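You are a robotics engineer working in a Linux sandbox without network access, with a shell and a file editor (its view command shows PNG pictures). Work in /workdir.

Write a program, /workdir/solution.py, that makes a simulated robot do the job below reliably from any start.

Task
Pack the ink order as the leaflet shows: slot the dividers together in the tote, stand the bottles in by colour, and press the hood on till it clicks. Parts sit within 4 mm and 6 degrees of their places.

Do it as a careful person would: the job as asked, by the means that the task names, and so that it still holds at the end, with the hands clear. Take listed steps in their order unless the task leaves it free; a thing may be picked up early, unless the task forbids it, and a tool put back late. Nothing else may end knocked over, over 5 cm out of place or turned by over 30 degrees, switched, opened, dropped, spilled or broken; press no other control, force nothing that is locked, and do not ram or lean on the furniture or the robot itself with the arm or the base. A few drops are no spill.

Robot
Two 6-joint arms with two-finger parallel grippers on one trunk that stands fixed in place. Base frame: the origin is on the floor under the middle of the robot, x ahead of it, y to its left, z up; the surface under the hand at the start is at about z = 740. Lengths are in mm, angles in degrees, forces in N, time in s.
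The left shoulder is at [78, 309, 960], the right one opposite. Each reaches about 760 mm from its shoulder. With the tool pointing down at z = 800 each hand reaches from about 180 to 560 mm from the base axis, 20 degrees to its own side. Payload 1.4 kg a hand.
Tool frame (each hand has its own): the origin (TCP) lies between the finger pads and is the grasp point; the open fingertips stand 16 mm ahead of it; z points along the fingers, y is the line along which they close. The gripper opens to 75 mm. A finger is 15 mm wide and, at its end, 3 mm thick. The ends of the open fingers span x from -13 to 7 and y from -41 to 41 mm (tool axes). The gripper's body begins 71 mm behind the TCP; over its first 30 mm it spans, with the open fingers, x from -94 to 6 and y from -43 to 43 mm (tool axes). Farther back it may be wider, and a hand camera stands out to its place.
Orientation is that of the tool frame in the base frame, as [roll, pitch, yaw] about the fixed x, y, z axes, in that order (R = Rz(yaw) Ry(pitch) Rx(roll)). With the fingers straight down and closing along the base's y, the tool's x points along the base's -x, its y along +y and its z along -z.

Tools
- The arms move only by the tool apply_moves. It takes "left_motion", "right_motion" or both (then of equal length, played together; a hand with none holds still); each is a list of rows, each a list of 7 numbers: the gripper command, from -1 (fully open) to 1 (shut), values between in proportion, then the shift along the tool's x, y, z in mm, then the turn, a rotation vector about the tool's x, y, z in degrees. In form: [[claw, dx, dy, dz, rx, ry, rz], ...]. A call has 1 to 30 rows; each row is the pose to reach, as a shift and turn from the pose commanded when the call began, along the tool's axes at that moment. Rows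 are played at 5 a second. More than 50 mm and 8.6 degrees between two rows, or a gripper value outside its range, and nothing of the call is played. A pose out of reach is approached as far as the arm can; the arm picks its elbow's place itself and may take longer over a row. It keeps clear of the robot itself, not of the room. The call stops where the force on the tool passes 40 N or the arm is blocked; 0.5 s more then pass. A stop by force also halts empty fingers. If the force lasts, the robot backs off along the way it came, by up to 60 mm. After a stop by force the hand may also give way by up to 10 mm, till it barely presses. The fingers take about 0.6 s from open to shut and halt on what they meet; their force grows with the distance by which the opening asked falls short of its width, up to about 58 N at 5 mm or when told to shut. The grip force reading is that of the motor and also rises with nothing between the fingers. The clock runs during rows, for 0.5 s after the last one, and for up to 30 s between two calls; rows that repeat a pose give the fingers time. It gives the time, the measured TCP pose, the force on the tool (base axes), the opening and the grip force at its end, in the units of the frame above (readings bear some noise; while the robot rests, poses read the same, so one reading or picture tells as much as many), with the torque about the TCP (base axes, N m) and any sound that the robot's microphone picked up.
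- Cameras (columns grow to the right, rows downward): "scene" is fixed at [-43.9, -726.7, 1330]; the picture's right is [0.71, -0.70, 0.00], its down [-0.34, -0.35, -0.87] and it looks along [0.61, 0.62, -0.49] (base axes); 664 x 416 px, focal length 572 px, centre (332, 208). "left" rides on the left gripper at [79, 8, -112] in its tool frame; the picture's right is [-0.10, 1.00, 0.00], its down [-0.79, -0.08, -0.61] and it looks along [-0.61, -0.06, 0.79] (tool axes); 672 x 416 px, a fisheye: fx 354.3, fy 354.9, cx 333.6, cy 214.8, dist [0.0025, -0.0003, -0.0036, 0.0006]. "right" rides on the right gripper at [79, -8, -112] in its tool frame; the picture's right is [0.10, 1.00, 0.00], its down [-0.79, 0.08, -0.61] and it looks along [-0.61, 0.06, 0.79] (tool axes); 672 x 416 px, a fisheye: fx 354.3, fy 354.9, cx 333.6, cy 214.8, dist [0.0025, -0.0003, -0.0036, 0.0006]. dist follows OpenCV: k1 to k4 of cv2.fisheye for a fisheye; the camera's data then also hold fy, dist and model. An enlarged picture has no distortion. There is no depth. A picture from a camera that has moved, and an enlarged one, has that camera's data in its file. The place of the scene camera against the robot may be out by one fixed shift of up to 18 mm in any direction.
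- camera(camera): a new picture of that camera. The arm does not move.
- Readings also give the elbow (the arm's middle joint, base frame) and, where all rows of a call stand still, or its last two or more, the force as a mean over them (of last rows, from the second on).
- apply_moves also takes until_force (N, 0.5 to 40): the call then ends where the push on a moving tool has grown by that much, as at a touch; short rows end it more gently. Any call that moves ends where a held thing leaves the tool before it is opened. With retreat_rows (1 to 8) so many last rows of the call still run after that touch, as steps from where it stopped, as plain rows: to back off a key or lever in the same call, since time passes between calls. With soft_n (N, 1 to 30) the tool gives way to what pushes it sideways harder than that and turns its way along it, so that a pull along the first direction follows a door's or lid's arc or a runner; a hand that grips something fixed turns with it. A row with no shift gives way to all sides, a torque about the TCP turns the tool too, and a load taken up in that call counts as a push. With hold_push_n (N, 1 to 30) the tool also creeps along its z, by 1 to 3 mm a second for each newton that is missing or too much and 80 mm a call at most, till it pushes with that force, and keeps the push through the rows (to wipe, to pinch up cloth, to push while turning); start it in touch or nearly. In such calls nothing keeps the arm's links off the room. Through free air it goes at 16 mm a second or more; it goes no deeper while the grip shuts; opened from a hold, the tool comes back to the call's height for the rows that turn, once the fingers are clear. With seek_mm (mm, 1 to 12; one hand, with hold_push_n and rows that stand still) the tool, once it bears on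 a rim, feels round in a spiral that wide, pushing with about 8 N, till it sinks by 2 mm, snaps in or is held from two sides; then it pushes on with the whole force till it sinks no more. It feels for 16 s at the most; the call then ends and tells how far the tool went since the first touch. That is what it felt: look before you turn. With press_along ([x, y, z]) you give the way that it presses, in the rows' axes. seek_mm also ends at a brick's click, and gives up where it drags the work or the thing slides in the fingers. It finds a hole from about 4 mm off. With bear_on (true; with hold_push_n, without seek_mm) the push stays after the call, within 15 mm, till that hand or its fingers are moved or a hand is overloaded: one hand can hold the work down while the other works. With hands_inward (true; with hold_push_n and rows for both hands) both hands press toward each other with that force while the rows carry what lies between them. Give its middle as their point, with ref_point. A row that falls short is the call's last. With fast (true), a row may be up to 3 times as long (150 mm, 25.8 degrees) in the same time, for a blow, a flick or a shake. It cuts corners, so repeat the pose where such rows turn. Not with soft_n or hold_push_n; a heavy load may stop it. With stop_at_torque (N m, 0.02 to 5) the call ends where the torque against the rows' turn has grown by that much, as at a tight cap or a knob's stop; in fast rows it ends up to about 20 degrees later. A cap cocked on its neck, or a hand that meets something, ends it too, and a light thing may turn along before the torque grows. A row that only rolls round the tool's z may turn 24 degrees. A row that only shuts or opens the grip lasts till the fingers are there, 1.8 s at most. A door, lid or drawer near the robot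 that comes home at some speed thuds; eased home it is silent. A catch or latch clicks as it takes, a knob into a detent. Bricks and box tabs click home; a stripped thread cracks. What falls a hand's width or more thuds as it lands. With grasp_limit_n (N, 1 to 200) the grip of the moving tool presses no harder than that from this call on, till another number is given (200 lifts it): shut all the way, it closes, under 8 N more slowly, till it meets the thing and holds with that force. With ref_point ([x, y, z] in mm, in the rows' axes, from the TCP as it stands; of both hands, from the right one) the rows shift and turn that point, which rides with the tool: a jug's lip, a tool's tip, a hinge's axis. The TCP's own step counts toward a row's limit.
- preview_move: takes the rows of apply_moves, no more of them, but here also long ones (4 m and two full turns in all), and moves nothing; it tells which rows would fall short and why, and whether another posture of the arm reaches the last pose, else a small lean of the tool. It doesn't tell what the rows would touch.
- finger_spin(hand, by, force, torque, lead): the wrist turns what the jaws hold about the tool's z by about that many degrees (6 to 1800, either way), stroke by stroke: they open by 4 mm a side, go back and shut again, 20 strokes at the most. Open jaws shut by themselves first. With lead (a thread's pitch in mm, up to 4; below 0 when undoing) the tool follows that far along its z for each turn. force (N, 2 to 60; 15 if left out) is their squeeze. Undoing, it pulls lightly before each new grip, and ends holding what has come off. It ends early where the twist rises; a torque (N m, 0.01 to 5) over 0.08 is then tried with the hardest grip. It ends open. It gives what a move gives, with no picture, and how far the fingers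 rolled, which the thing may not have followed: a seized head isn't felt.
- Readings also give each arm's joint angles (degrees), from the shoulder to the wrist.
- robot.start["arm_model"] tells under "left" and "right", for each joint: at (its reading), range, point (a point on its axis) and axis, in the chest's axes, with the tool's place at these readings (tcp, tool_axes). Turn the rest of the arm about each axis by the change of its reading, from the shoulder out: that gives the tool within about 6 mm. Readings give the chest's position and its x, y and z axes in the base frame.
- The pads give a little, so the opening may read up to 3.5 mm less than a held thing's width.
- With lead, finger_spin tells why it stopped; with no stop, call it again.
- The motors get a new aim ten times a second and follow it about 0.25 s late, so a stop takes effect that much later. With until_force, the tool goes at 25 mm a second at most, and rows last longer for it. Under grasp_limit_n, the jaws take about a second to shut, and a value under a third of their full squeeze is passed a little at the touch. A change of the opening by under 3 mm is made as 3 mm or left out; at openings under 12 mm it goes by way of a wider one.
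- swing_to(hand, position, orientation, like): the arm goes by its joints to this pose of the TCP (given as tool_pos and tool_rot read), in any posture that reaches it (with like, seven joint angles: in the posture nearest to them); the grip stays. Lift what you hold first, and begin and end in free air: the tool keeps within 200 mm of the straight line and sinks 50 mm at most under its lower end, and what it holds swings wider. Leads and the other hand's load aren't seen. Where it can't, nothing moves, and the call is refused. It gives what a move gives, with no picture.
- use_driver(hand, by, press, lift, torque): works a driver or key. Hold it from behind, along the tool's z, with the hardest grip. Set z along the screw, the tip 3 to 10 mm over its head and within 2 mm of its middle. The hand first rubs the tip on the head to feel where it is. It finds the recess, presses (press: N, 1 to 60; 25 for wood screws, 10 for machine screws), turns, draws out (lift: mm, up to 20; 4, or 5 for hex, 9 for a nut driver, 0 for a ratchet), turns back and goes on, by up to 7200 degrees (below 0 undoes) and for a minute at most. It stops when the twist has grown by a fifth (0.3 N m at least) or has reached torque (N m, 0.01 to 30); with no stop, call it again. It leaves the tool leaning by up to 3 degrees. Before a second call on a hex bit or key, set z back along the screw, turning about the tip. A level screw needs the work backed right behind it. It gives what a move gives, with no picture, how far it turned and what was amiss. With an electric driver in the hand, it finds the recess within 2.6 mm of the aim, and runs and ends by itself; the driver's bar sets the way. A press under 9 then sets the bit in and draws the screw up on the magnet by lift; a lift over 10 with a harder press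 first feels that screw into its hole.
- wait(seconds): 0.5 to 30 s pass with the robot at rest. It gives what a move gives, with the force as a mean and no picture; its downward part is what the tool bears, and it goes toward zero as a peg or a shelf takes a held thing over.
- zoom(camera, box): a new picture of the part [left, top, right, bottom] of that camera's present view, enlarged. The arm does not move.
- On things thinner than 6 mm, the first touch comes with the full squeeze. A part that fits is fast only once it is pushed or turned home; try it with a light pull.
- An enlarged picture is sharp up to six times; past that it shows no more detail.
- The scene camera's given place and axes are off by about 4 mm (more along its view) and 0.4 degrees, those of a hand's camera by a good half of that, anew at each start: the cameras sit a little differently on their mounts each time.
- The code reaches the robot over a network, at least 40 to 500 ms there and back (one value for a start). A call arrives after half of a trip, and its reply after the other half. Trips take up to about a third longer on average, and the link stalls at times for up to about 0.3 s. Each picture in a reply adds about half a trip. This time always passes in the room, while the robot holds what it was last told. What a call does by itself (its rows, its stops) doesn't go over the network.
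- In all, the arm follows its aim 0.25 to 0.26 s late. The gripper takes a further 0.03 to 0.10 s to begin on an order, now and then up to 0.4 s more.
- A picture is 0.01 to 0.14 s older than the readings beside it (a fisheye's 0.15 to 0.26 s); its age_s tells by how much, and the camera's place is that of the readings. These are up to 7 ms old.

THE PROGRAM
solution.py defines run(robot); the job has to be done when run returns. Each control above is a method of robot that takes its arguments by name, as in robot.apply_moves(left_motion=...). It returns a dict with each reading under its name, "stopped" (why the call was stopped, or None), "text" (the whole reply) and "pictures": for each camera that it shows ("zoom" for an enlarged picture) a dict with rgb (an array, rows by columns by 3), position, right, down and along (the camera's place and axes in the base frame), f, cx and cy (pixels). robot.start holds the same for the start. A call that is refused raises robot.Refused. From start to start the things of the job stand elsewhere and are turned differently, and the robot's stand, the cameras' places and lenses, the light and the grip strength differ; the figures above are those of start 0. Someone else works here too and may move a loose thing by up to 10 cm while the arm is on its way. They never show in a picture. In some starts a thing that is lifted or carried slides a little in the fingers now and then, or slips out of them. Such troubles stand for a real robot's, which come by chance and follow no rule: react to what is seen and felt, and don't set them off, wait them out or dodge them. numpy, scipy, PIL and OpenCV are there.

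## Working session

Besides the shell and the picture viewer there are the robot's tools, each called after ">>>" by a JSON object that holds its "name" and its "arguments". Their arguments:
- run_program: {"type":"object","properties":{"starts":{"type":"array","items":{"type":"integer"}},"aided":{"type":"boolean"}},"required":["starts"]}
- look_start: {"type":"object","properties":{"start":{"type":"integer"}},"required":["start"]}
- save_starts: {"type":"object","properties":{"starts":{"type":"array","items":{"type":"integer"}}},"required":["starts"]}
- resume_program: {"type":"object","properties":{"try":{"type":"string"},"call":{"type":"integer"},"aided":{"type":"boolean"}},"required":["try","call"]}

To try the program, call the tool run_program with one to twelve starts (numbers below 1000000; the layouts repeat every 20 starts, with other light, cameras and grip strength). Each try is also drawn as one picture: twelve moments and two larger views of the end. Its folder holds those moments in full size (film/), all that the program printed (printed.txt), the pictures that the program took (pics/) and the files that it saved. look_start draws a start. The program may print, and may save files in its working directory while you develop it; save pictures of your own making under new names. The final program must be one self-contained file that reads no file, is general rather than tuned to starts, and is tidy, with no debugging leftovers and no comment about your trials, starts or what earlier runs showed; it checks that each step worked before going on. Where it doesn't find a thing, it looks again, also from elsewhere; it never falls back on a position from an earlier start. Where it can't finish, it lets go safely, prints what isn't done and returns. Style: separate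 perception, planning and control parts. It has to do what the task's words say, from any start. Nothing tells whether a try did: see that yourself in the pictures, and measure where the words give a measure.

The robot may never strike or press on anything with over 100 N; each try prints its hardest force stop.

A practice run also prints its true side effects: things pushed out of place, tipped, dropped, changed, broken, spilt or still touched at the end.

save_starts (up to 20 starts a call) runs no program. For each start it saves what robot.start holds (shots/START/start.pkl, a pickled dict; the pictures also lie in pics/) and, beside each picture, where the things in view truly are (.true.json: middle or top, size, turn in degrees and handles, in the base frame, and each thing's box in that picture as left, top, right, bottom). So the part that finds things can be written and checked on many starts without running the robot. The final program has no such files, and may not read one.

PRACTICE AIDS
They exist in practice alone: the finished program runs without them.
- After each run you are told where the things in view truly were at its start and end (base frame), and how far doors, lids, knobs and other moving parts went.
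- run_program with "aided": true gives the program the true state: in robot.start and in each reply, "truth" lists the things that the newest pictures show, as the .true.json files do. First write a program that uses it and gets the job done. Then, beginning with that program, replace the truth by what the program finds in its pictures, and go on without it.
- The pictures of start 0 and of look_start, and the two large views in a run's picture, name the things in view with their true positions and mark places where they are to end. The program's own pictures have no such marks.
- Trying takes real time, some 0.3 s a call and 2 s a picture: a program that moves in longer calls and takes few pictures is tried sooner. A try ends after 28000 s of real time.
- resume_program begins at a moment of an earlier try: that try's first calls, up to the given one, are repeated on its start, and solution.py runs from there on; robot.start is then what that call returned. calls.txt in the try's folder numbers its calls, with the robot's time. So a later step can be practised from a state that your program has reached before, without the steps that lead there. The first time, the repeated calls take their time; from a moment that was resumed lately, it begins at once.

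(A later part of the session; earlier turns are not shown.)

```bash
cd /workdir && cat src/10_geometry.py src/20_models.py
```

```text
import itertools
from dataclasses import dataclass, replace
from functools import partial

import cv2
import numpy as np
from scipy.ndimage import distance_transform_edt
from scipy.spatial import ConvexHull
from scipy.spatial.transform import Rotation

# =============================================================================
# Geometry.  Lengths are in mm, angles in degrees, poses are 4 x 4 matrices.
# =============================================================================

UP = np.array([0.0, 0.0, 1.0])


def turn(vector):
    """Rotation matrix of a rotation vector."""
    return cv2.Rodrigues(np.radians(np.asarray(vector, float)))[0]


def turn_of(matrix):
    """Rotation vector of a rotation matrix."""
    return Rotation.from_matrix(matrix[:3, :3]).as_rotvec(degrees=True)


def pose(position=(0, 0, 0), rotation=None):
    result = np.eye(4)
    result[:3, 3] = position
    if rotation is not None:
        result[:3, :3] = rotation
    return result


def upright(position, yaw=0.0):
    return pose(position, turn([0, 0, yaw]))


def lying(position, heading):
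    """A frame with its x axis up and its z axis level, along a heading."""
    return pose(position, turn([0, 0, heading + 180]) @ turn([0, -90, 0]))


def yaw_of(frame):
    return np.degrees(np.arctan2(frame[1, 0], frame[0, 0]))


def inverse(frame):
    return pose(-frame[:3, :3].T @ frame[:3, 3], frame[:3, :3].T)


def apply(frame, points):
    return np.asarray(points, float) @ frame[:3, :3].T + frame[:3, 3]


def nudge(frame, step):
    """The frame after a shift and a turn along its own axes."""
    return frame @ pose(step[:3], turn(step[3:]))


def offset(start, end):
    """The shift and turn, along the axes of start, that lead to end."""
    change = inverse(start) @ end
    return np.r_[change[:3, 3], turn_of(change)]


def shifted(frame, shift):
    return pose(shift) @ frame


def turned_about(frame, point, rotation_vector):
    return pose(point) @ pose(rotation=turn(rotation_vector)) @ pose(-np.asarray(point)) @ frame


def spread_about(point, doubts):
    """The covariance of a frame's shift and turn, from the doubts about those of one of its points."""
    slopes = np.eye(6)
    slopes[:3, 3:] = np.radians(np.cross(np.eye(3), point))
    return slopes @ np.diag(np.square(doubts)) @ slopes.T


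def slopes_of(function, size, step=1e-3):
    """The Jacobian at zero of a function of a vector."""
    here = function(np.zeros(size))
    return np.array([function(step * e) - here for e in np.eye(size)]).T / step


def nearest_rotation(columns):
    u, _, v = np.linalg.svd(np.array(columns, float).T)
    return u @ v


def unit(vectors):
    return vectors / (np.linalg.norm(vectors, axis=-1, keepdims=True) + 1e-12)


def angle_between(a, b):
    return np.degrees(np.arccos(np.clip(unit(a) @ unit(b), -1, 1)))


def wrap(angle, period=360.0):
    return (angle + period / 2) % period - period / 2


def tool_rotation(heading, lean):
    """Fingers down and closing level, leaning forward along the heading."""
    return turn([0, 0, heading]) @ turn([0, -lean, 0]) @ np.diag([-1.0, 1.0, -1.0])


def bounding_ball(points):
    middle = (points.min(0) + points.max(0)) / 2
    return middle, np.linalg.norm(points - middle, axis=1).max()


class Solid:
    """A convex piece of one material: its bounding planes and its edges."""

    def __init__(self, corners, material, edged=True):
        self.corners = np.array(corners, float)
        self.material = material
        hull = ConvexHull(self.corners)
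        self.planes = np.unique(hull.equations.round(5), axis=0)
        self.edges = []
        for face, others in enumerate(hull.neighbors if edged else []):
            for other in others[others > face]:
                if hull.equations[face, :3] @ hull.equations[other, :3] < 0.98:
                    ends = np.intersect1d(hull.simplices[face], hull.simplices[other])
                    self.edges.append(self.corners[ends])


def block(xs, ys, zs, material, edged=True):
    return Solid(list(itertools.product(xs, ys, zs)), material, edged)


class Body:
    """A rigid thing, made of convex solids."""

    def __init__(self, solids):
        self.solids = solids
        self.materials = np.array([solid.material for solid in solids])
        most = max(len(solid.planes) for solid in solids)
        self.planes = np.array([np.resize(s.planes, (most, 4)) for s in solids], np.float32)
        self.corners = np.vstack([solid.corners for solid in solids])
        self.middle, self.radius = bounding_ball(self.corners)

    def outline(self, eye, spacing):
        """Points along the edges, with the edges' directions."""
        points, directions = [np.zeros((0, 3))], [np.zeros((0, 3))]
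        for start, end in (edge for solid in self.solids for edge in solid.edges):
            length = np.linalg.norm(end - start)
            if length > 2.5:
                count = int(np.ceil(length / spacing))
                points.append(start + np.outer((np.arange(count) + 0.5) / count, end - start))
                directions.append(np.tile((end - start) / length, (count, 1)))
        return np.vstack(points), np.vstack(directions)

    def hit(self, eye, rays):
        """Distance, material and face normal where unit rays first meet the body."""
        distance = np.full(len(rays), np.inf)
        material = np.zeros(len(rays), int)
        normal = np.zeros((len(rays), 3))
        to_middle = self.middle - eye
        ahead = np.maximum(rays @ to_middle, 0)
        near = np.flatnonzero(to_middle @ to_middle - ahead ** 2 < self.radius ** 2)
        if len(near):
            height = self.planes[..., :3] @ eye.astype(np.float32) + self.planes[..., 3]
            slope = self.planes[..., :3] @ rays[near].T.astype(np.float32) + np.float32(1e-9)
            crossing = -height[..., None] / slope
            entries = np.where(slope < 0, crossing, np.float32(-np.inf))
            entry = entries.max(1)
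            leave = np.where(slope > 0, crossing, np.float32(np.inf)).min(1)
            entry[(entry > leave) | (entry < 0)] = np.inf
            first, index = entry.argmin(0), np.arange(len(near))
            distance[near] = entry[first, index]
            material[near] = self.materials[first]
            normal[near] = self.planes[first, entries[first, :, index].argmax(1), :3]
        return distance, material, normal

    def clearance(self, points):
        """A lower bound on each point's distance from the body; negative inside."""
        heights = self.planes[..., :3] @ points.T.astype(np.float32) + self.planes[..., 3:]
        return heights.max(1).min(0)


class RoundBody(Body):
    """A body turned about its z axis, from bands (r0, z0, r1, z1, material)."""

    def __init__(self, bands, sides=24):
        self.bands = bands
        angles = np.linspace(0, 2 * np.pi, sides, endpoint=False)
        ring = np.c_[np.cos(angles), np.sin(angles)]
        super().__init__([
            Solid([[*(r * p), z] for r, z in ((r0, z0), (r1, z1)) for p in ring], material, False)
            for r0, z0, r1, z1, material in bands])

    def outline(self, eye, spacing):
        points, directions = [], []
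        for r, z in {end for band in self.bands for end in (band[:2], band[2:4])}:
            angles = np.linspace(0, 2 * np.pi, int(2 * np.pi * r / spacing), endpoint=False)
            points.append(np.c_[r * np.cos(angles), r * np.sin(angles), np.full(len(angles), z)])
            directions.append(np.c_[-np.sin(angles), np.cos(angles), 0 * angles])
        for r0, z0, r1, z1, _ in self.bands:
            grazing = (r0 + (r1 - r0) / (z1 - z0) * (eye[2] - z0)) / (np.hypot(*eye[:2]) + 1e-9)
            count = int(np.ceil((z1 - z0) / spacing))
            for side in (-1, 1) if abs(grazing) < 1 else ():
                angle = np.arctan2(eye[1], eye[0]) + side * np.arccos(grazing)
                start, end = (np.array([r * np.cos(angle), r * np.sin(angle), z])
                              for r, z in ((r0, z0), (r1, z1)))
                points.append(start + np.outer((np.arange(count) + 0.5) / count, end - start))
                directions.append(np.tile(unit(end - start), (count, 1)))
        return np.vstack(points), np.vstack(directions)


class RoundedBlock(Body):
    """A block with rounded edges, which show only in its silhouette, and solids fixed to it."""

    def __init__(self, centre, half_sizes, rounding, material, solids=()):
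        self.centre, self.rounding = np.array(centre), rounding
        inner = np.subtract(half_sizes, rounding)
        self.core = Body([block(*np.transpose([centre - inner, centre + inner]), material)])
        ball = unit(np.array(list(itertools.product((-1, 0, 1), repeat=3)), float))
        corners = (self.core.corners[:, None] + rounding * ball).reshape(-1, 3)
        super().__init__([Solid(corners, material, False), *solids])

    def outline(self, eye, spacing):
        points, directions = self.core.outline(eye, spacing / 2)
        outward = (points - self.centre) * (np.abs(directions) < 0.5)
        normals = unit(np.cross(directions, points - eye))
        normals *= np.sign(np.sum(normals * outward, 1, keepdims=True))
        grazed = np.all(normals * outward >= -1e-6, 1)
        rounded = (points + self.rounding * normals)[grazed], directions[grazed]
        return [np.vstack(parts) for parts in zip(rounded, super().outline(eye, spacing))]


class Group:
    """Several (body, pose) pairs that are seen as one body."""

    def __init__(self, parts):
        self.parts = parts
        self.corners = np.vstack([apply(frame, body.corners) for body, frame in parts])
        self.middle, self.radius = bounding_ball(self.corners)

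    def outline(self, eye, spacing):
        lines = [(frame, *body.outline(apply(inverse(frame), eye), spacing)) for body, frame in self.parts]
        return (np.vstack([apply(frame, points) for frame, points, _ in lines]),
                np.vstack([directions @ frame[:3, :3].T for frame, _, directions in lines]))

    def hit(self, eye, rays):
        return trace([(body, shifted(frame, -eye)) for body, frame in self.parts], rays)[:3]


def trace(placed, rays):
    """What rays from the origin meet among (body, pose) pairs: distance, material, normal and index."""
    distance = np.full(len(rays), 1e5)
    material, owner = np.full(len(rays), OTHER), np.full(len(rays), -1)
    normal = np.zeros((len(rays), 3))
    for index, (body, frame) in enumerate(placed):
        found = body.hit(inverse(frame)[:3, 3], rays @ frame[:3, :3])
        nearer = found[0] < distance
        distance[nearer], material[nearer], owner[nearer] = found[0][nearer], found[1][nearer], index
        normal[nearer] = found[2][nearer] @ frame[:3, :3].T
    return distance, material, normal, owner


# =============================================================================
# The shapes of the things and of the hand.
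# =============================================================================

OTHER, HAND, PLASTIC, WOOD, CARD, LABEL, BLACK, BLUE, RED, YELLOW, PLAIN, GLASS = range(12)

TABLE = 740.0
TOTE_INSIDE, TOTE_OUTSIDE = (74.5, 99.5), (77.55, 102.55)   # half sizes; its y axis is the long one
TOTE_FLOOR, TOTE_RIM, TOTE_FLANGE = 7.6, 61.9, 49.2
PITCH = 50.0                    # from cell to cell
LONG, SHORT, DIVIDER_HEIGHT = 197.0, 147.0, 72.0
DIVIDER_TOP = TOTE_FLOOR + DIVIDER_HEIGHT
RACK_FLOOR, RACK_PITCH, RACK_BARS = 6.0, 38.0, 24.0
BOTTLE_RADIUS, BOTTLE_HEIGHT, CAP_RADIUS = 21.5, 102.0, 13.0
HOOD_SIZE = (105.5, 80.5, 67.5)     # half length, half width, height
HANDLE_SIZE, HANDLE_CENTRE = (34.8, 8.0, 12.8), (0, 0, 80.8)    # half sizes
CAP_CENTRE = (0, 0, BOTTLE_HEIGHT - 9)
BOTTLE_WEIGHT, HOOD_WEIGHT = 1.15, 2.0
FULL_OPENING = 75.0
# Sections of a finger in the tool frame: z, x from, x to, thickness.
FINGER = np.array([(16, -8.9, 4.9, 2.9), (0, -19.6, 5.6, 4.4), (-30, -55, 5.5, 14.2), (-58, -95, 6, 23)])
FINGERTIP = np.array([1.0, 0.0, 16.0])     # where the shut fingers bear when they press


def tote_body():
    """The tote, over the origin on the table."""
    (a, b), wall = TOTE_INSIDE, TOTE_OUTSIDE[0] - TOTE_INSIDE[0]
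    solids = [block((-a - wall, a + wall), (-b - wall, b + wall), (4.5, TOTE_FLOOR), PLASTIC),
              block((-a - wall - 0.2, -a - wall), (-60.1, 60.1), (13.5, 37.5), LABEL)]
    section = [(0, TOTE_FLOOR), (wall, TOTE_FLOOR), (wall, 58.85), (0.8, TOTE_RIM), (0, TOTE_RIM)]
    rib = [(2, TOTE_FLOOR), (5.25, TOTE_FLOOR), (5.25, 61.1), (4.95, 61.1), (2, 55.8)]
    flange = (TOTE_FLANGE - 4.6, TOTE_FLANGE)
    for s in (-1, 1):
        solids += [
            Solid([(s * (a + d), e * (b + d), z) for d, z in section for e in (-1, 1)], PLASTIC),
            Solid([(e * (a + d), s * (b + d), z) for d, z in section for e in (-1, 1)], PLASTIC),
            block((s * (a + wall), s * (a + 9)), (-b - wall, b + wall), flange, PLASTIC),
            block((-a - 9, a + 9), (s * (b + wall), s * (b + 9)), flange, PLASTIC)]
        for e in (-1, 1):
            solids += [Solid([(e * PITCH / 2 + k * d, s * y, z) for d, z in rib for y in (b, b - 6)],
                             PLASTIC) for k in (-1, 1)]
    return Body(solids)


def nest_body():
    """The wooden nest, in which the tote has about a millimetre of play."""
    solids = [block((-94.35, 94.35), (-119.3, 119.3), (0, 4.5), WOOD)]
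    for e, s in itertools.product((-1, 1), repeat=2):
        solids += [block((e * 94.35, e * 78.85), (s * 103.8, s * 69.7), (4.5, 17.2), WOOD),
                   block((e * 94.35, e * 44.75), (s * 119.3, s * 103.8), (4.5, 17.2), WOOD)]
    return Body(solids)


def divider_body(length):
    """A divider along x, standing on the origin: long with slots up, short with slots down."""
    slots = (-PITCH, 0, PITCH) if length == LONG else (-PITCH / 2, PITCH / 2)
    cuts, root, top = [-length / 2, *slots, length / 2], 35.3, DIVIDER_HEIGHT

    def flank(x, side):
        if x not in slots:
            return [(x, root), (x, top)]
        return [(x + 2 * side, root), (x + 2 * side, top - 6.2), (x + 5 * side, top)]

    faces = [[(x, z) for x in (cuts[0], cuts[-1]) for z in (0, root)]]
    faces += [flank(left, 1) + flank(right, -1) for left, right in zip(cuts, cuts[1:])]
    return Body([Solid([(x, y, z if length == LONG else top - z) for x, z in face for y in (-1.5, 1.5)],
                       CARD) for face in faces])


def rack_body():
    """The empty rack, standing on the origin; its grooves run along x."""
    solids = [block((-61, 61), (-95, 95), (0, RACK_FLOOR), WOOD)]
    solids += [block((-60, 60), (y + 2 * s, y + 12 * s), (RACK_FLOOR, RACK_BARS), WOOD)
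               for y in RACK_PITCH * np.arange(-2, 3) for s in (-1, 1)]
    return Body(solids)


def bottle_body(colour):
    """A bottle as it looks: rounded corners and gloss take a little off its upper part."""
    return RoundBody([(21.5, 0.3, 21.5, 24.6, PLAIN), (21.75, 24.6, 21.75, 49.6, LABEL),
                      (21.2, 49.6, 20.8, 68, colour), (20.8, 68, 9.2, 82, colour),
                      (12.6, 82, 11.7, 101.9, colour)])


def hood_body(walls):
    """The hood along x, standing on the origin, or its handle alone."""
    a, b, top = HOOD_SIZE
    return RoundedBlock(HANDLE_CENTRE, HANDLE_SIZE, 3.3, YELLOW,
                        [block((-a, a), (-b, b), (0, top), GLASS)] * walls)


def hand_body(opening, margin=0.0):
    """Fingers, body and wrist in the tool frame, grown by a margin."""
    half, m = opening / 2, margin
    wide = max(43, half + 24) + m
    sections = (FINGER + [[m, 0, 0, 0], [0] * 4, [0] * 4, [0] * 4]).tolist()
    solids = [block((-95 - m, 7 + m), (-wide, wide), (-92, -56 + m), HAND, False),
              block((-86, -14 + m), (-30 - m, 30 + m), (-200, -92), HAND, False)]
    for s in (-1, 1):
        solids += [Solid([(x, s * y, z) for z, x0, x1, thick in pair
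                          for x in (x0 - m, x1 + m) for y in (half - m, half + thick + m)], HAND, False)
                   for pair in zip(sections, sections[1:])]
    return Body(solids)


def open_fingers_body():
    """The fully open fingers as the hand's own camera sees them; only their silhouette shows in every light."""
    inner, solids = 37.9, []
    sections = [(16, -8.0, 5.0, 40.5), (-12.4, -28.5, 5.9, 44.8), (-36, -43.9, 5.6, 55.0)]     # z, x from, x to, y
    for s in (-1, 1):
        solids += [Solid([(x, s * y, z) for z, x0, x1, outer in pair for x in (x0, x1) for y in (inner, outer)],
                         PLAIN, False) for pair in zip(sections, sections[1:])]
        line = np.array([*((x1, s * outer, z) for z, _, x1, outer in sections[::-1]), (5.0, s * inner, 16),
                         *((x0, s * inner, z) for z, x0, _, _ in sections)])
        solids[-1].edges = list(zip(line, line[1:]))
    return Body(solids)


def hand_probes(opening):
    """Points on the fingers, and on the rest of the hand, for telling what it would touch."""
    half, wide = opening / 2, max(43, opening / 2 + 24)
    fingers = [(x, s * y, z) for z in (16, 8, 0, -8, -18, -30, -44) for s in (-1, 1)
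               for x0, x1, thick in [[np.interp(-z, -FINGER[:, 0], FINGER[:, k]) for k in (1, 2, 3)]]
               for x in np.linspace(x0, x1, 3) for y in (half, half + thick)]
    rest = [(x, y, z) for x in (-95, -60, -25, 7) for y in np.linspace(-wide, wide, 5) for z in (-58, -92)]
    rest += list(itertools.product((73, 88, 102), (-20, 0, 20), (-137, -123, -109)))
    rest += [(x, 0, -123) for x in (15, 35, 55)]
    rest += [(-44 + 38 * np.cos(a), 38 * np.sin(a), z) for a in np.arange(6) * np.pi / 3
             for z in (-130, -180, -240)]
    return np.array(fingers), np.array(rest, float)


TOTE, NEST, RACK, OPEN_FINGERS = tote_body(), nest_body(), rack_body(), open_fingers_body()
DIVIDERS = {length: divider_body(length) for length in (LONG, SHORT)}
BOTTLES = {colour: bottle_body(colour) for colour in (BLACK, BLUE, RED)}
COLOUR_NAMES = {BLACK: "black", BLUE: "blue", RED: "red"}
BOTTLE_TOP = np.array([(r * np.cos(a), r * np.sin(a), z) for a in np.arange(8) * np.pi / 4
                       for r, z in ((10, BOTTLE_HEIGHT), (18, 71))])
BOTTLE_FLANKS = np.array([(0, s * y, z) for s in (-1, 0, 1)
                          for y, z in ((18, 4), (18, 25), (18, 45), (18, 66), (10, 84), (10, 99))])
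CELLS = {BLACK: [(0, y * PITCH, TOTE_FLOOR) for y in (-1.5, -0.5, 0.5, 1.5)],
         BLUE: [(x * PITCH, y * PITCH, TOTE_FLOOR) for x in (-1, 1) for y in (-0.5, 0.5)],
         RED: [(x * PITCH, y * PITCH, TOTE_FLOOR) for x in (-1, 1) for y in (-1.5, 1.5)]}
ALL_CELLS = list(itertools.chain(*CELLS.values()))
DIVIDER_SEATS = ([(upright([x, 0, TOTE_FLOOR], -90), LONG) for x in (PITCH / 2, -PITCH / 2)]
                 + [(upright([0, y, TOTE_FLOOR]), SHORT) for y in (-PITCH, 0, PITCH)])
RACK_LENGTHS = (SHORT, SHORT, SHORT, LONG, LONG)
RACK_PLACES = [pose([0, RACK_PITCH * (i - 2), RACK_FLOOR]) for i in range(5)]
HOOD, HANDLE = hood_body(walls=True), hood_body(walls=False)
HOOD_SEAT = upright([0, 0, TOTE_FLANGE], -90)
BOTTLE_HULL = RoundBody([(23, 0, 23, 74, OTHER), (14.5, 74, 14.5, BOTTLE_HEIGHT, OTHER)], sides=8)
TOTE_HULL = Body(
    [block((-95, 95), (-120, 120), (0, 18), OTHER)]
    + [block((74.5 * s, 83.5 * s), (-108.5, 108.5), (0, TOTE_RIM), OTHER) for s in (-1, 1)]
    + [block((-83.5, 83.5), (93.5 * s, 108.5 * s), (0, TOTE_RIM), OTHER) for s in (-1, 1)])
RACK_HULL = Body([block((-61, 61), (-95, 95), (0, RACK_BARS), OTHER)])
TRUNK_HULL = Body([block((-200, 160), (-405, 405), (0, 852), OTHER), block((-200, 90), (-405, 405), (0, 960), OTHER)])
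# The room that the leaflet may take up, in the tote's frame.
LEAFLET_HULL = Body([Solid([(x, y, z) for x, z in ((125, 0), (215, 270), (400, 0), (400, 270))
                            for y in (-240, 240)], OTHER)])
```

```bash
cd /workdir && cat src/30_vision.py
```

```text
# =============================================================================
# Perception, part 1: pictures, colours, and fitting shapes to their edges.
# =============================================================================

# For each material the range of log(red / green) and log(blue / green).
HUES = {
    PLASTIC: ((-0.36, 0.04), (0.00, 0.36)),
    WOOD: ((0.02, 0.75), (-0.80, -0.15)),
    CARD: ((-0.05, 0.55), (-0.85, -0.15)),
    LABEL: ((-0.20, 0.20), (-0.22, 0.18)),
    BLACK: ((-0.28, 0.22), (-0.25, 0.28)),
    BLUE: ((-1.50, -0.15), (0.42, 1.60)),
    RED: ((0.70, 3.00), (-0.50, 0.60)),
    YELLOW: ((0.00, 0.45), (-3.00, -0.80)),
}
RIM_HUES = {**HUES, YELLOW: ((0.00, 0.45), (-3.00, -0.20))}     # gloss pales a face that is seen edge-on


def likeness(rgb, material, hues=HUES):
    """How well colours agree with a material, from 0 to 1."""
    if material not in hues:
        return np.ones(rgb.shape[:-1], np.float32)
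    logs = np.log(rgb + np.float32(6))
    miss = 0
    for channel, (low, high) in zip((0, 2), hues[material]):
        hue = logs[..., channel] - logs[..., 1]
        miss = miss + (hue - np.clip(hue, low, high)) ** 2
    return np.exp(-miss / np.float32(2 * 0.06 ** 2))


class View:
    """A picture with its camera.  Points are given in the camera's frame."""

    def __init__(self, picture):
        self.rgb = picture["rgb"].astype(np.float32)
        axes = nearest_rotation([picture[name] for name in ("right", "down", "along")])
        self.camera = pose(picture["position"], axes)
        self.focal = np.array([picture["f"], picture.get("fy", picture["f"])])
        self.centre = np.array([picture["cx"], picture["cy"]]) - 0.5
        self.fisheye = picture.get("model") == "fisheye"
        self.distortion = np.array(picture["dist"] if self.fisheye else np.zeros(4), float)
        self.size = np.array(self.rgb.shape[1::-1])
        self._likeness = {}

    def _bend(self, angle):
        return 1 + sum(k * angle ** (2 * i + 2) for i, k in enumerate(self.distortion))

    def project(self, points):
        points = np.asarray(points, float)
        if not self.fisheye:
            return points[..., :2] / np.maximum(points[..., 2:], 1e-3) * self.focal + self.centre
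        angle = np.arctan2(np.linalg.norm(points[..., :2], axis=-1, keepdims=True), points[..., 2:])
        return unit(points[..., :2]) * angle * self._bend(angle) * self.focal + self.centre

    def rays(self, pixels):
        flat = (np.asarray(pixels, float) - self.centre) / self.focal
        if not self.fisheye:
            return unit(np.concatenate([flat, np.ones_like(flat[..., :1])], -1))
        bent = np.linalg.norm(flat, axis=-1, keepdims=True)
        angle = bent / self._bend(bent)
        return np.concatenate([unit(flat) * np.sin(angle), np.cos(angle)], -1)

    def contains(self, pixels, border=0):
        return np.all((pixels >= border) & (pixels <= self.size - 1 - border), axis=-1)

    def sample(self, pixels):
        """Colours at an array of (rows, columns, 2) pixel places."""
        return cv2.remap(self.rgb, pixels.astype(np.float32), None, cv2.INTER_LINEAR,
                         borderMode=cv2.BORDER_REPLICATE)

    def likeness_at(self, pixels, material, blur):
        """The likeness to a material round (rows, columns, 2) pixel places."""
        if (material, blur) not in self._likeness:
            half = cv2.resize(self.rgb, None, fx=0.5, fy=0.5, interpolation=cv2.INTER_AREA)
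            alike = likeness(half, material)
            if material == BLACK:
                alike *= np.clip(4 - 5 * half[..., 1] / np.median(half[..., 1]), 0, 1)
            self._likeness[material, blur] = cv2.GaussianBlur(alike, (0, 0), blur / 2)
        return cv2.remap(self._likeness[material, blur], (pixels / 2 - 0.25).astype(np.float32), None,
                         cv2.INTER_LINEAR, borderValue=0.3)


class EdgeSet:
    """The visible edge points of one body, and the picture's edges that may be theirs."""

    def __init__(self, view, placed, index, reach, spacing=4.0):
        self.view, self.index, self.spacing = view, index, spacing
        self._predict(placed)
        self._search(reach)

    def _predict(self, placed):
        view, (body, frame) = self.view, placed[self.index]
        points, directions = body.outline(inverse(frame)[:3, 3], self.spacing)
        seen = apply(frame, points)
        pixels = view.project(seen)
        along = view.project(apply(frame, points + 0.5 * directions)) - pixels
        keep = view.contains(pixels, 5) & (seen[:, 2] > 5) & (np.linalg.norm(along, axis=1) > 0.15)
        keep[keep] = trace(placed, unit(seen[keep]))[0] > np.linalg.norm(seen[keep], axis=1) - 1.5
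        points, seen, pixels = points[keep], seen[keep], pixels[keep]
        across = unit(along[keep]) @ np.array([[0.0, 1.0], [-1.0, 0.0]])
        rays = [view.rays(pixels + step * across) for step in (-3.0, -1.0, 1.0, 3.0)]
        depth, material, normal, owner = (
            part.reshape(4, len(points), *part.shape[1:]) for part in trace(placed, np.vstack(rays)))

        def step_between(i, j):
            gap = np.abs(np.sum((rays[j] * depth[j][:, None] - rays[i] * depth[i][:, None]) * normal[i], 1))
            return (gap > 4) & ((owner[i] >= 0) | (owner[j] >= 0)) | (material[i] != material[j])

        def crease_between(i, j):
            return np.linalg.norm(normal[i] - normal[j], axis=1) > 0.45

        crowded = step_between(0, 1) | step_between(2, 3)
        busy = crease_between(0, 1) | crease_between(2, 3)
        keep = ~crowded & (step_between(1, 2) | crease_between(1, 2) & ~busy)
        keep &= (material != HAND).all(0) & (owner[1:3] == self.index).any(0)
        _, first = np.unique(np.round(points[keep] / 0.3), axis=0, return_index=True)
        keep = np.flatnonzero(keep)[first]
        self.points, self.pixels, self.across = points[keep], pixels[keep], across[keep]
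        self.sides = material[1:3, keep]
        self.scale = view.focal[0] / np.linalg.norm(seen[keep], axis=1)

    def _search(self, reach):
        candidates = max(6, int(0.8 * reach))
        self.places, self.merits = np.zeros((2, len(self.points), candidates))
        if not len(self.points):
            return
        half = int(np.clip(reach * np.median(self.scale), 5, 70))
        steps = np.arange(-half - 2, half + 3.0)
        line = self.pixels[:, None] + steps[:, None] * self.across[:, None]
        along = self.across[:, None, ::-1] * [1, -1]
        profile = np.mean([self.view.sample(line + k * along) for k in (-2.4, -0.8, 0.8, 2.4)], 0)
        slope = np.linalg.norm(profile[:, 2:] - profile[:, :-2], axis=2)
        faint = (self.sides == GLASS).any(0) & (self.sides != YELLOW).all(0)
        if faint.any():
            slope[faint] = self._faint_slope(line[faint], along[faint])
        before, here, after = slope[:, :-2], slope[:, 1:-1], slope[:, 2:]
        sides = profile[:, :-4], profile[:, 4:]
        contrast = np.maximum(here - 2.0, 0) / (8 + 0.1 * profile[:, 2:-2].mean(2))
        merit = contrast / (contrast + 0.6) * ((here >= before) & (here > after))
        merit *= self.view.contains(line[:, 2:-2], 2)
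        for colours, materials in zip(sides, self.sides):
            for material in np.unique(materials):
                rows = materials == material
                merit[rows] *= 0.05 + 0.95 * likeness(colours[rows], material, RIM_HUES)
        peak = steps[2:-2] + np.clip(0.5 * (after - before) / (2 * here - before - after + 1e-6), -1, 1)
        best = np.argsort(-merit, axis=1)[:, :candidates]
        self.merits = np.take_along_axis(merit, best, 1)
        self.places = np.take_along_axis(peak, best, 1)

    def _faint_slope(self, line, along):
        """The edges of clear things show only as a step that keeps on along them."""
        profiles = np.array([self.view.sample(line + k * along) for k in np.linspace(-30, 30, 25)])
        steps = np.sort(profiles[:, :, 2:] - profiles[:, :, :-2], axis=0)[7:-7].mean(0)
        return np.minimum(3 * np.linalg.norm(steps, axis=2), 30 + 0.01 * np.linalg.norm(steps, axis=2))

    def moved(self, frame):
        """How far each point has moved across its edge, in pixels, with the body at frame."""
        return np.sum((self.view.project(apply(frame, self.points)) - self.pixels) * self.across, 1)

    def slopes(self, frame):
        """How fast the points move as the body shifts and turns."""
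        return slopes_of(lambda step: self.moved(nudge(frame, step)), 6, 0.01).T

    def equations(self, moved, slopes, blur):
        """The normal equations for a step that takes the points to their likeliest edges."""
        sigma = np.maximum(blur * self.scale, 0.8)
        gaps = self.places - moved[..., None]
        belief = self.merits * np.exp(-0.5 * (gaps / sigma[:, None]) ** 2)
        total = belief.sum(-1)
        weights = total / (total + 0.15) / sigma ** 2 * self.spacing / 12.0
        wanted = (belief * gaps).sum(-1) / (total + 1e-9)
        return (slopes * weights[..., None, :]) @ slopes.T, (weights * wanted) @ slopes.T

    def support(self, moved, blur=0.0):
        """For each point the merit of the edge that it lies on."""
        gaps = (self.places - moved[..., None]) / np.maximum(blur * self.scale, 1.2)[:, None]
        return (self.merits * np.exp(-0.5 * gaps ** 2)).max(-1, initial=0)


@dataclass
class Fit:
    frame: np.ndarray      # the body's pose in the camera's frame
    support: float         # the mean merit of the edges under its outline, 0 to 1
    points: int
    doubt: np.ndarray      # the covariance of its shift and turn

    @property
    def worth(self):
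        return self.support * min(self.points, 60)


def fit_body(view, body, expected, spread, others=(), reach=8.0, start=None, spacing=4.0):
    """Fit one body to the picture's edges, among other bodies that may hide it.

    spread is the covariance of the expected pose's shift and turn along the body's
    axes.  reach is how far its outline may be from the picture's, in mm.
    """
    prior = np.linalg.inv(spread)
    frame = expected if start is None else start
    while True:
        edges = EdgeSet(view, [(body, frame), *others], 0, reach, spacing)
        if len(edges.points) < 8:
            return Fit(frame, 0.0, len(edges.points), spread)
        for blur in reach * np.array([0.5, 0.35, 0.25, 0.18, 0.12, 0.12]):
            information, wish = edges.equations(edges.moved(frame), edges.slopes(frame), blur)
            frame = nudge(frame, np.linalg.solve(information + prior, wish + prior @ offset(frame, expected)))
        if reach < 2.0:
            return Fit(frame, float(edges.support(edges.moved(frame)).mean()), len(edges.points),
                       np.linalg.inv(information + prior))
        reach /= 2.5


def fits_around(view, body, expected, spread, others, centre):
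    """Fits from the few best poses that many random guesses about a centre slide to."""
    edges = EdgeSet(view, [(body, centre), *others], 0, 18.0, 5.0)
    if len(edges.points) < 8:
        return []
    prior, slopes, home = np.linalg.inv(spread), edges.slopes(centre), offset(centre, expected)
    sizes = np.geomspace(0.25, 1.6, 60)[:, None]
    steps = sizes * np.random.default_rng(0).multivariate_normal(np.zeros(6), spread, len(sizes))
    for blur in (3.5, 2.8, 2.2, 1.7, 1.3, 1.0, 1.0):
        information, wish = edges.equations(steps @ slopes, slopes, blur)
        steps += np.linalg.solve(information + prior, (wish + (home - steps) @ prior)[..., None])[..., 0]
    scores = edges.support(steps @ slopes, 1.0).sum(1) - 0.5 * np.sum((steps - home) @ prior * (steps - home), 1)
    chosen = []
    for step in steps[np.argsort(-scores)]:
        if all(np.abs((step - other) @ slopes / edges.scale).max() > 3 for other in chosen):
            chosen.append(step)
    return [fit_body(view, body, expected, spread, others, 4.0, nudge(centre, step)) for step in chosen[:3]]


def colour_probes(view, body, frame, others, step):
    """Points on the body with their materials, and points beside it, where these must be absent."""
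    corners = view.project(apply(frame, body.corners))
    pitch = step * view.focal[0] / np.linalg.norm(apply(frame, body.middle))
    low = np.maximum(corners.min(0) - 4 * pitch, 0)
    high = np.minimum(corners.max(0) + 4 * pitch, view.size)
    nothing = np.zeros((0, 3)), np.zeros(0, int), np.zeros(0)
    if np.any(high - low < 4 * pitch):
        return nothing
    grid = np.stack(np.meshgrid(*(np.arange(a, b, pitch) for a, b in zip(low, high))), -1)
    rays = view.rays(grid.reshape(-1, 2))
    depth, material, _, owner = trace([(body, frame), *others], rays)
    inside = (owner == 0).reshape(grid.shape[:2])
    if not inside.any():
        return nothing
    away, nearest = distance_transform_edt(~inside, return_indices=True)
    nearest = np.ravel_multi_index(nearest, inside.shape).ravel()
    keep = (away.ravel() < 3.1) & (owner <= 0)
    keep &= np.isin(material[nearest], list(HUES))
    points = apply(inverse(frame), rays * depth[nearest, None])
    return points[keep], material[nearest][keep], np.where(owner == 0, 1.0, -0.7)[keep]


def search_body(view, body, expected, spread, others=(), step=9.0, seed=0):
    """A rough pose from the colours alone: rounds of random guesses, each about the last one's best."""
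    random = np.random.default_rng(seed)
    prior, cloud, mean = np.linalg.inv(spread), spread, np.zeros(6)
    for blur in (12, 9, 7, 5, 4, 3, 3, 2, 2, 2):
        frame = nudge(expected, mean)
        points, materials, weights = colour_probes(view, body, frame, others, step)
        if len(points) < 10:
            break
        steps = random.multivariate_normal(mean, cloud, 240)
        turns = Rotation.from_rotvec(steps[:, 3:], degrees=True).as_matrix()
        pixels = view.project(apply(expected, points @ turns.transpose(0, 2, 1) + steps[:, None, :3]))
        score = -0.002 * np.sum(steps @ prior * steps, 1)
        for material in np.unique(materials):
            mine = materials == material
            share = weights[mine] / np.sqrt(mine.sum() * len(mine))
            score += view.likeness_at(pixels[:, mine], material, blur) @ share
        best = steps[np.argsort(-score)[:24]]
        cloud = 0.3 * cloud + 0.7 * (best - mean).T @ (best - mean) / len(best)
        mean = best.mean(0)
    return nudge(expected, mean)


def find_body(view, body, expected, spread, others=(), enough=0.5, tries=4, marker=None):
    """Fit a body near where it is expected, and failing that wherever its colours show it to be."""
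    near = best = fit_body(view, body, expected, spread, others)
    marker, fits = marker or body, []
    for seed in range(tries):
        if seed == 0:
            fits = fits_around(view, body, expected, spread, others, expected)
        elif best.support < enough or best.points < 30:
            start = search_body(view, marker, expected, spread, others, min(9, marker.radius / 10), seed)
            fits = [fit_body(view, body, expected, spread, others, start=start),
                    *fits_around(view, body, expected, spread / 4, others, start)]
        best = max([best, *fits], key=lambda found: found.worth)
    return best if best.worth > 1.08 * near.worth else near
```

```bash
cd /workdir && cat src/40_scene.py
```

```text
# =============================================================================
# Perception, part 2: where the hands and the things truly are.
# =============================================================================

PLAY = np.array([1.5, 1.5, 1.0, 0.5, 0.5, 0.5])     # how far a fit of the tote's contents may mislead
IN_FINGERS = [0.3, 1.5, 2.0, 1.0, 1.5, 0.1]         # how far a bottle may shift and turn about the grip
IN_CELL = [2.5, 2.5, 0.1, 0.1, 0.1, 0.1]            # and in its cell
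OFF_CENTRE = 2.4                                    # how far from its cell's middle it may be left
SWINGS = (-4.5, 4.5, -9, 9)                         # how far a knock may swing it in the fingers
WHOLE = 100                                         # the edge points of a held bottle that nothing hides


class Failure(Exception):
    """A step that could not be done."""


class Calibration:
    """A Kalman filter over the errors of both arms' readings, with the tote as its landmark.

    An arm has an offset in each joint and one of the tool; the tote has x, y and yaw.
    """

    def __init__(self, linkages):
        self.linkages = linkages
        self.slices = {"left": slice(0, 12), "right": slice(12, 24)}
        self.state = np.r_[np.zeros(24), 540.0, -30.0, 0.0]
        self.doubt = np.diag(np.r_[np.tile([1, 3, 4, 4, 2, 3.5, 3, 3, 3, 0.5, 0.5, 0.5], 2), 45, 60, 6] ** 2)
        self.last = {side: linkage.at for side, linkage in linkages.items()}
        for side, y in (("left", 150), ("right", -150)):
            joints = linkages[side].solve(pose([480, y, 850], tool_rotation(0, 20)))[0]
            slopes = slopes_of(lambda change: self.tool(side, joints, change)[:3, 3], 27)
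            self._update(slopes, np.zeros(3), np.eye(3) * 6.0 ** 2)

    def tool(self, side, joints, change=0):
        errors = (self.state + change)[self.slices[side]]
        return nudge(self.linkages[side].forward(joints + errors[:6])[0], errors[6:])

    def tote(self, change=0):
        x, y, yaw = (self.state + change)[24:]
        return upright([x, y, TABLE], yaw)

    def joints(self, side, tools):
        """The readings at which the tool truly has these poses, and the room left to the limits."""
        linkage, errors = self.linkages[side], self.state[self.slices[side]]
        joints, slack = linkage.solve(np.asarray(tools) @ inverse(nudge(np.eye(4), errors[6:])))
        return joints - errors[:6], np.minimum(slack, linkage.room(joints - errors[:6]))

    def drift(self, side, joints):
        """The errors change a little with the posture, and the joints have some play."""
        moved = np.abs(joints - self.last[side])
        play = np.minimum(moved, [0.2, 0.1, 0.1, 0.1, 0.1, 0.1]) + 0.012 * moved + 0.02
        shift = 0.3 + 0.02 * np.linalg.norm(moved)
        index = np.arange(27)[self.slices[side]]
        self.doubt[index, index] += np.r_[play, [shift] * 3, [shift / 6] * 3] ** 2
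        self.last[side] = joints

    def expect(self, side, joints, mount, place=np.eye(4), on_tote=True):
        """The pose in the camera's frame of a place on the tote or in the room, and its slopes by the state."""
        def seen(change=0):
            where = self.tote(change) @ place if on_tote else place
            return inverse(self.tool(side, joints, change) @ mount) @ where

        self.drift(side, joints)
        expected = seen()
        return expected, slopes_of(lambda change: offset(expected, seen(change)), 27)

    def learn(self, side, joints, mount, fit):
        """Take in a fit of the tote."""
        noise = fit.doubt + np.diag([0.15, 0.15, 0.15, 0.05, 0.05, 0.05]) ** 2
        before, doubt = self.state.copy(), self.doubt.copy()
        for _ in range(3):
            self.doubt = doubt.copy()
            expected, slopes = self.expect(side, joints, mount)
            surprise = offset(expected, fit.frame) + slopes @ (self.state - before)
            self.state = before.copy()
            self._update(slopes, surprise, noise)

    def _update(self, slopes, surprise, noise):
        gain = self.doubt @ slopes.T @ np.linalg.inv(slopes @ self.doubt @ slopes.T + noise)
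        self.state = self.state + gain @ surprise
        self.doubt = self.doubt - gain @ slopes @ self.doubt
        self.doubt = (self.doubt + self.doubt.T) / 2


@dataclass(eq=False)
class Thing:
    name: str
    body: Body                  # its shape in pictures
    hull: Body                  # its shape as an obstacle
    place: np.ndarray           # its pose in its holder's frame
    holder: object = None       # a hand, the tote, the rack, or None for the table
    width: float = 0.0          # where it is gripped
    colour: int = OTHER
    weight: float = 0.0
    sightings: int = 0          # how often a look over the table has found it
    corrections: int = 0        # how often it has been taken up again to centre it

    @property
    def frame(self):
        return self.place if self.holder is None else self.holder.frame @ self.place

    @property
    def middle(self):
        return apply(self.frame, self.body.middle)

    def move_to(self, frame, holder=None):
        self.holder = holder
        self.place = frame if holder is None else inverse(holder.frame) @ frame


def new_bottle(colour, place, holder=None):
    return Thing(f"{COLOUR_NAMES[colour]} bottle", BOTTLES[colour], BOTTLE_HULL, place, holder, 2 * CAP_RADIUS, colour,
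                 BOTTLE_WEIGHT)


def nearest_cell(place):
    return min(ALL_CELLS, key=lambda cell: np.linalg.norm(cell - place[:3, 3]))


def is_lying(frame):
    return frame[2, 2] < 0.7


def end_for_end(frame):
    """A lying bottle turned round about its label."""
    return frame @ pose([0, 0, 74], turn([180, 0, 0]))


class Tote:
    name, body, hull, holder, colour = "tote", TOTE, TOTE_HULL, None, OTHER

    def __init__(self, calibration):
        self.calibration = calibration

    @property
    def frame(self):
        return self.calibration.tote()


class Scene:
    """What is known of the things, and how pictures bring it up to date."""

    def __init__(self, calibration, hands):
        self.calibration, self.hands = calibration, hands
        self.tote = Tote(calibration)
        self.things = [self.tote]
        self.misses = []            # the tool's poses for the grasps that failed
        self.rack = Thing("rack", RACK, RACK_HULL, np.eye(4))
        self.hood = Thing("hood", HOOD, HOOD, np.eye(4), width=2 * HANDLE_SIZE[1], weight=HOOD_WEIGHT)
        self.dividers = [Thing("long divider" if length == LONG else "short divider", DIVIDERS[length],
                               DIVIDERS[length], place, self.rack, 3.0)
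                         for length, place in zip(RACK_LENGTHS, RACK_PLACES)]

    def add(self, *things):
        self.things += [thing for thing in things if thing not in self.things]

    def forget(self, *things):
        self.things = [thing for thing in self.things if thing not in things]

    def bottles(self, colours=BOTTLES):
        return [thing for thing in self.things if thing.colour in colours]

    def bottle_in(self, cell):
        return next((bottle for bottle in self.bottles() if bottle.holder is self.tote
                     and np.linalg.norm(bottle.place[:2, 3] - cell[:2]) < PITCH / 2), None)

    def missing_colours(self):
        return [colour for colour, cells in CELLS.items() if len(self.bottles([colour])) < len(cells)]

    def all_found(self):
        """Whether there is a bottle for each cell, with those that lie seen more than once."""
        return (all(len(self.bottles([colour])) == len(cells) for colour, cells in CELLS.items())
                and all(bottle.sightings > 1 for bottle in self.bottles() if is_lying(bottle.frame)))

    def is_packed(self, bottle):
        """Whether a bottle stands on the floor of a cell of its colour."""
        return bottle.holder is self.tote and bottle.place[2, 2] > np.cos(np.radians(5)) and any(
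            np.abs(bottle.place[:3, 3] - cell).max() < 6 for cell in CELLS[bottle.colour])

    def is_off_centre(self, bottle):
        """Whether a packed bottle stands too far from the middle of its cell; each correction allows a little more."""
        return self.is_packed(bottle) and (np.linalg.norm((bottle.place[:3, 3] - nearest_cell(bottle.place))[:2])
                                           > OFF_CENTRE + 0.12 * bottle.corrections)

    def hiding(self, hand, *apart):
        """The bodies that may hide something from a hand's camera, in the camera's frame."""
        to_camera = inverse(hand.camera)
        placed = [(hand_body(other.opening, 3 if other is hand else 4), to_camera @ other.frame)
                  for other in self.hands.values()]
        return placed + [(thing.body, to_camera @ thing.frame) for thing in self.things if thing not in apart]

    @staticmethod
    def with_parts(thing, parts):
        return Group([(thing.body, np.eye(4))] + [(part.body, part.place) for part in parts])

    def spread(self, hand, frame, own, on_tote):
        """The doubt about a thing's pose in a hand's picture: its own, and that about the hand."""
        place = inverse(self.tote.frame) @ frame if on_tote else frame
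        slopes = self.calibration.expect(hand.side, hand.joints, hand.mount, place, on_tote)[1]
        return np.diag(np.square(own)) + slopes @ self.calibration.doubt @ slopes.T

    @staticmethod
    def fix_on_fingers(hand, view):
        """Correct the camera's place on a hand by where its picture shows the open fingers."""
        fits = [find_body(view, OPEN_FINGERS, shifted(inverse(hand.stated_mount), [0, 0, depth]),
                          np.diag([2.5, 2, 2.5, 0.1, 0.1, 0.1]) ** 2, tries=1) for depth in range(-8, 9, 4)]
        hand.mount = inverse(max(fits, key=lambda fit: fit.support).frame)

    def fix_on_tote(self, hand, view, least=0.3, loose=None):
        """Correct a hand's readings by where its picture shows the tote.  Tells whether it does.

        What stands in the tote helps to find it, but has some play, so its own edges have the last word.
        """
        parts = [thing for thing in self.things if thing.holder is self.tote and thing not in (self.hood, loose)]
        others = self.hiding(hand, self.tote, *parts)
        whole = Group([(TOTE, np.eye(4)), (NEST, np.eye(4)), *((part.body, part.place) for part in parts)])
        rough = find_body(view, whole, inverse(hand.camera) @ self.tote.frame,
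                          self.spread(hand, self.tote.frame, [2, 2, 2, 0.6, 0.6, 0.6], True), others, max(least, 0.4))
        if rough.support < least or rough.points < 50:
            return False
        others += [(body, rough.frame @ place) for body, place in whole.parts[1:]]
        fit = fit_body(view, TOTE, rough.frame, rough.doubt + np.diag(PLAY) ** 2, others, 4.0)
        self.calibration.learn(hand.side, hand.joints, hand.mount, fit)
        return True

    def measure(self, hand, view, thing, own, least=0.4, guesses=None, tries=4, body=None):
        """Update a thing's pose from a hand's picture; own is the doubt about each guess at it.

        Tells how well the picture supports it, or 0 where that is too little.
        """
        parts = [divider for divider in self.dividers if divider.holder is thing]
        body = body or self.with_parts(thing, parts)
        others, marker = self.hiding(hand, thing, *parts), HANDLE if thing is self.hood else None
        fit = max((find_body(view, body, inverse(hand.camera) @ guess,
                             self.spread(hand, guess, own, thing.holder is self.tote), others,
                             tries=tries, marker=marker) for guess in guesses or [thing.frame]),
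                  key=lambda found: found.worth)
        if fit.support < least or fit.points < 15:
            return 0.0
        thing.move_to(hand.camera @ fit.frame, thing.holder)
        return fit.support

    def measure_held(self, hand, view):
        """A held bottle may slide and swing in the fingers; its distance, which shows poorly, stays as gripped.

        A wide swing can be told only where the whole bottle shows.
        """
        bottle, others = hand.load, self.hiding(hand, hand.load)

        def fit_about(gripped):
            spread = spread_about(inverse(gripped)[:3, 3], IN_FINGERS)
            return max((find_body(view, bottle.body, inverse(hand.mount) @ gripped @ pose(-slide * UP), spread, others,
                                  tries=1) for slide in (0, 5, 10)), key=lambda found: found.worth)

        fit = fit_about(hand.gripped)
        for gripped in [pose(rotation=turn([0, swing, 0])) @ hand.gripped for swing in SWINGS if fit.points >= WHOLE]:
            swung = fit_about(gripped)
            if swung.points >= WHOLE and swung.support > max(1.12 * fit.support, 0.45):
                fit, hand.gripped = swung, gripped
        if fit.support >= 0.25 and fit.points >= 15:
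            bottle.place = hand.mount @ fit.frame
        if fit.support >= 0.5 and fit.points >= 15:
            hand.gripped = hand.gripped @ pose(offset(hand.gripped, bottle.place)[2] * UP)

    def measure_packed(self, hand, view, bottle):
        """Update where in its cell a bottle stands, from a picture in which the tote has been found."""
        centred = upright(nearest_cell(bottle.place), yaw_of(bottle.place))
        return self.measure(hand, view, bottle, IN_CELL, 0.2, [self.tote.frame @ centred], tries=1)

    def find_rack(self, hand, view):
        """The rack with the dividers that are in it, to the left of the tote."""
        beside = self.tote.frame @ pose([-10, 250, 0])
        for shift, own in (((0, 0), (35, 20)), ((-60, 40), (40, 40)), ((40, 60), (40, 40))):
            if self.measure(hand, view, self.rack, [*own, 1, 0.3, 0.3, 8], 0.48, [shifted(beside, [*shift, 0])]):
                self.add(self.rack, *(divider for divider in self.dividers if divider.holder is self.rack))
                return True
        return False

    def find_hood(self, hand, view):
        """The hood on the table, by its yellow handle."""
        count, _, stats, middles = cv2.connectedComponentsWithStats(
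            (likeness(view.rgb, YELLOW) > 0.5).astype(np.uint8))
        for blob in sorted(range(1, count), key=lambda index: -stats[index, cv2.CC_STAT_AREA])[:3]:
            spot = on_level(hand.camera, view.rays(middles[blob]), TABLE + HANDLE_CENTRE[2])
            if stats[blob, cv2.CC_STAT_AREA] < 150 or not 200 < spot[0] < 850:
                continue
            guesses = [upright([*spot[:2], TABLE], yaw) for yaw in range(-90, 90, 30)]
            if self.measure(hand, view, self.hood, [6, 6, 1, 0.3, 0.3, 10], 0.42, guesses, tries=2):
                self.add(self.hood)
                return True
        return False

    def find_bottles(self, hand, view, toppled=False):
        """Bring the bottles on the table up to date: add the new ones and forget those that are gone."""
        unseen = [bottle for bottle in self.bottles() if bottle.holder is None]
        taken = [(thing.hull, thing.frame) for thing in self.things if thing not in unseen]
        for colour, guess in bottle_guesses(view, hand.camera, toppled):
            middle = apply(guess, BOTTLE_HULL.middle)
            core = apply(guess, [(0, 0, z) for z in (20, 45, 70)])
            marks, share = (BOTTLE_FLANKS, 0.65) if is_lying(guess) else (BOTTLE_TOP, 0.6)
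            if (any(body.clearance(apply(inverse(frame), core)).min() < 14 for body, frame in taken)
                    or self.in_view(hand, view, apply(guess, marks), *unseen)[1].mean() < share):
                continue
            known = [old for old in unseen if np.linalg.norm(middle - old.middle) < 38]
            bottle = next((old for old in known if old.colour == colour), None) or new_bottle(colour, guess)
            own, guesses = (([1, 8, 6, 8, 0.3, 0.1], [guess, end_for_end(guess)]) if is_lying(guess)
                            else ([6, 6, 1, 0.3, 0.3, 0.1], [guess]))
            if self.measure(hand, view, bottle, own, 0.5, guesses, tries=0):
                bottle.sightings += 1
                taken.append((bottle.hull, bottle.frame))
                unseen = [old for old in unseen if old not in known]
                self.forget(*known)
                self.add(bottle)
        self.forget(*[bottle for bottle in unseen if self.colour_share(hand, view, bottle) < 0.35])

    def find_packed(self, hand, view):
        """Bring the bottles in the tote up to date; one that is missing may have fallen into a free cell."""
        def merit(bottle):
            return self.measure_packed(hand, view, bottle) + np.nan_to_num(self.colour_share(hand, view, bottle)) / 2

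        for bottle in filter(None, map(self.bottle_in, ALL_CELLS)):
            if self.colour_share(hand, view, bottle) < 0.3:
                self.forget(bottle)
            else:
                self.measure_packed(hand, view, bottle)
        for colour in self.missing_colours():
            guesses = [new_bottle(colour, pose(cell), self.tote) for cell in ALL_CELLS if not self.bottle_in(cell)]
            merits = [merit(guess) for guess in guesses]
            if max(merits, default=0) > (0.82 if colour == BLACK else 0.5):     # an empty cell is dark, too
                self.add(guesses[np.argmax(merits)])

    def in_view(self, hand, view, points, *apart):
        """The points' pixels, and which of the points the picture shows."""
        seen = apply(inverse(hand.camera), points)
        pixels = view.project(seen)
        free = trace(self.hiding(hand, *apart), unit(seen))[0] > np.linalg.norm(seen, axis=1)
        return pixels, free & view.contains(pixels, 5) & (seen[:, 2] > 0)

    def colour_share(self, hand, view, bottle):
        """How much of a bottle's top has its colour in a picture; not a number if that is hidden."""
        pixels, shown = self.in_view(hand, view, apply(bottle.frame, BOTTLE_TOP), bottle)
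        return view.likeness_at(pixels[None, shown], bottle.colour, 1.5).mean() if shown.mean() > 0.45 else np.nan


def bottle_guesses(view, camera, toppled):
    """The poses on the table where the colours are those of a bottle, as (colour, pose), standing ones first."""
    across = np.arange(-540, 540, 4) + np.copysign(140, camera[1, 3])
    grid = np.stack(np.meshgrid(np.arange(200, 800, 4), across, TABLE), -1)[:, :, 0]
    facing = np.arctan2(camera[1, 3] - grid[..., 1], camera[0, 3] - grid[..., 0])

    def ring(radius, height, angles):
        return [np.stack([radius * np.cos(a), radius * np.sin(a), height + 0 * a], -1)
                for a in facing + np.radians(angles)[:, None, None]]

    patterns = [(np.eye(4), [*BOTTLE_TOP, *ring(BOTTLE_RADIUS, 55, [-45, 0, 45])],
                 ring(BOTTLE_RADIUS, 44, [-45, 0, 45]) + ring(CAP_RADIUS + 4, BOTTLE_HEIGHT, [130, 180, 230]))]
    for heading in range(0, 360, 15) if toppled else ():
        frame = lying([0, 0, BOTTLE_RADIUS], heading)
        coloured = [(5, s * y, z) for y, z in ((12, 8), (14, 62), (8, 78), (7, 96)) for s in (-1, 1)]
        plain = [(20, 0, 37), (0, 0, 122), *[(0, s * y, z) for y, z in ((34, 60), (23, 98)) for s in (-1, 1)]]
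        patterns.append((frame, apply(frame, coloured), apply(frame, plain)))
    scores = {colour: [] for colour in BOTTLES}
    for _, *parts in patterns:
        parts = [[view.project(apply(inverse(camera), grid + point)) for point in part] for part in parts]
        for colour in BOTTLES:
            inside, beside = (np.mean([view.likeness_at(pixels, colour, 1.0) for pixels in part], 0) for part in parts)
            scores[colour].append(cv2.GaussianBlur(inside - 0.45 * beside, (0, 0), 0.7) * (inside > 0.6))
    for kind in (slice(0, 1), slice(1, None))[:1 + toppled]:
        found = []
        for colour, maps in scores.items():
            score, which = np.max(maps[kind], 0), np.argmax(maps[kind], 0)
            peaks = (score > 0) & (score == cv2.dilate(score, np.ones((7, 7))))
            found += [(merit, colour, shifted(patterns[kind][index][0], spot))
                      for merit, index, spot in zip(score[peaks], which[peaks], grid[peaks])]
        yield from (item[1:] for item in sorted(found, key=lambda item: -item[0])[:60])


def on_level(camera, rays, height):
    """Where rays from a camera meet a level plane."""
    rays = rays @ camera[:3, :3].T
    return camera[:3, 3] + rays * (height - camera[2, 3]) / np.minimum(rays[..., 2:], -1e-3)
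```

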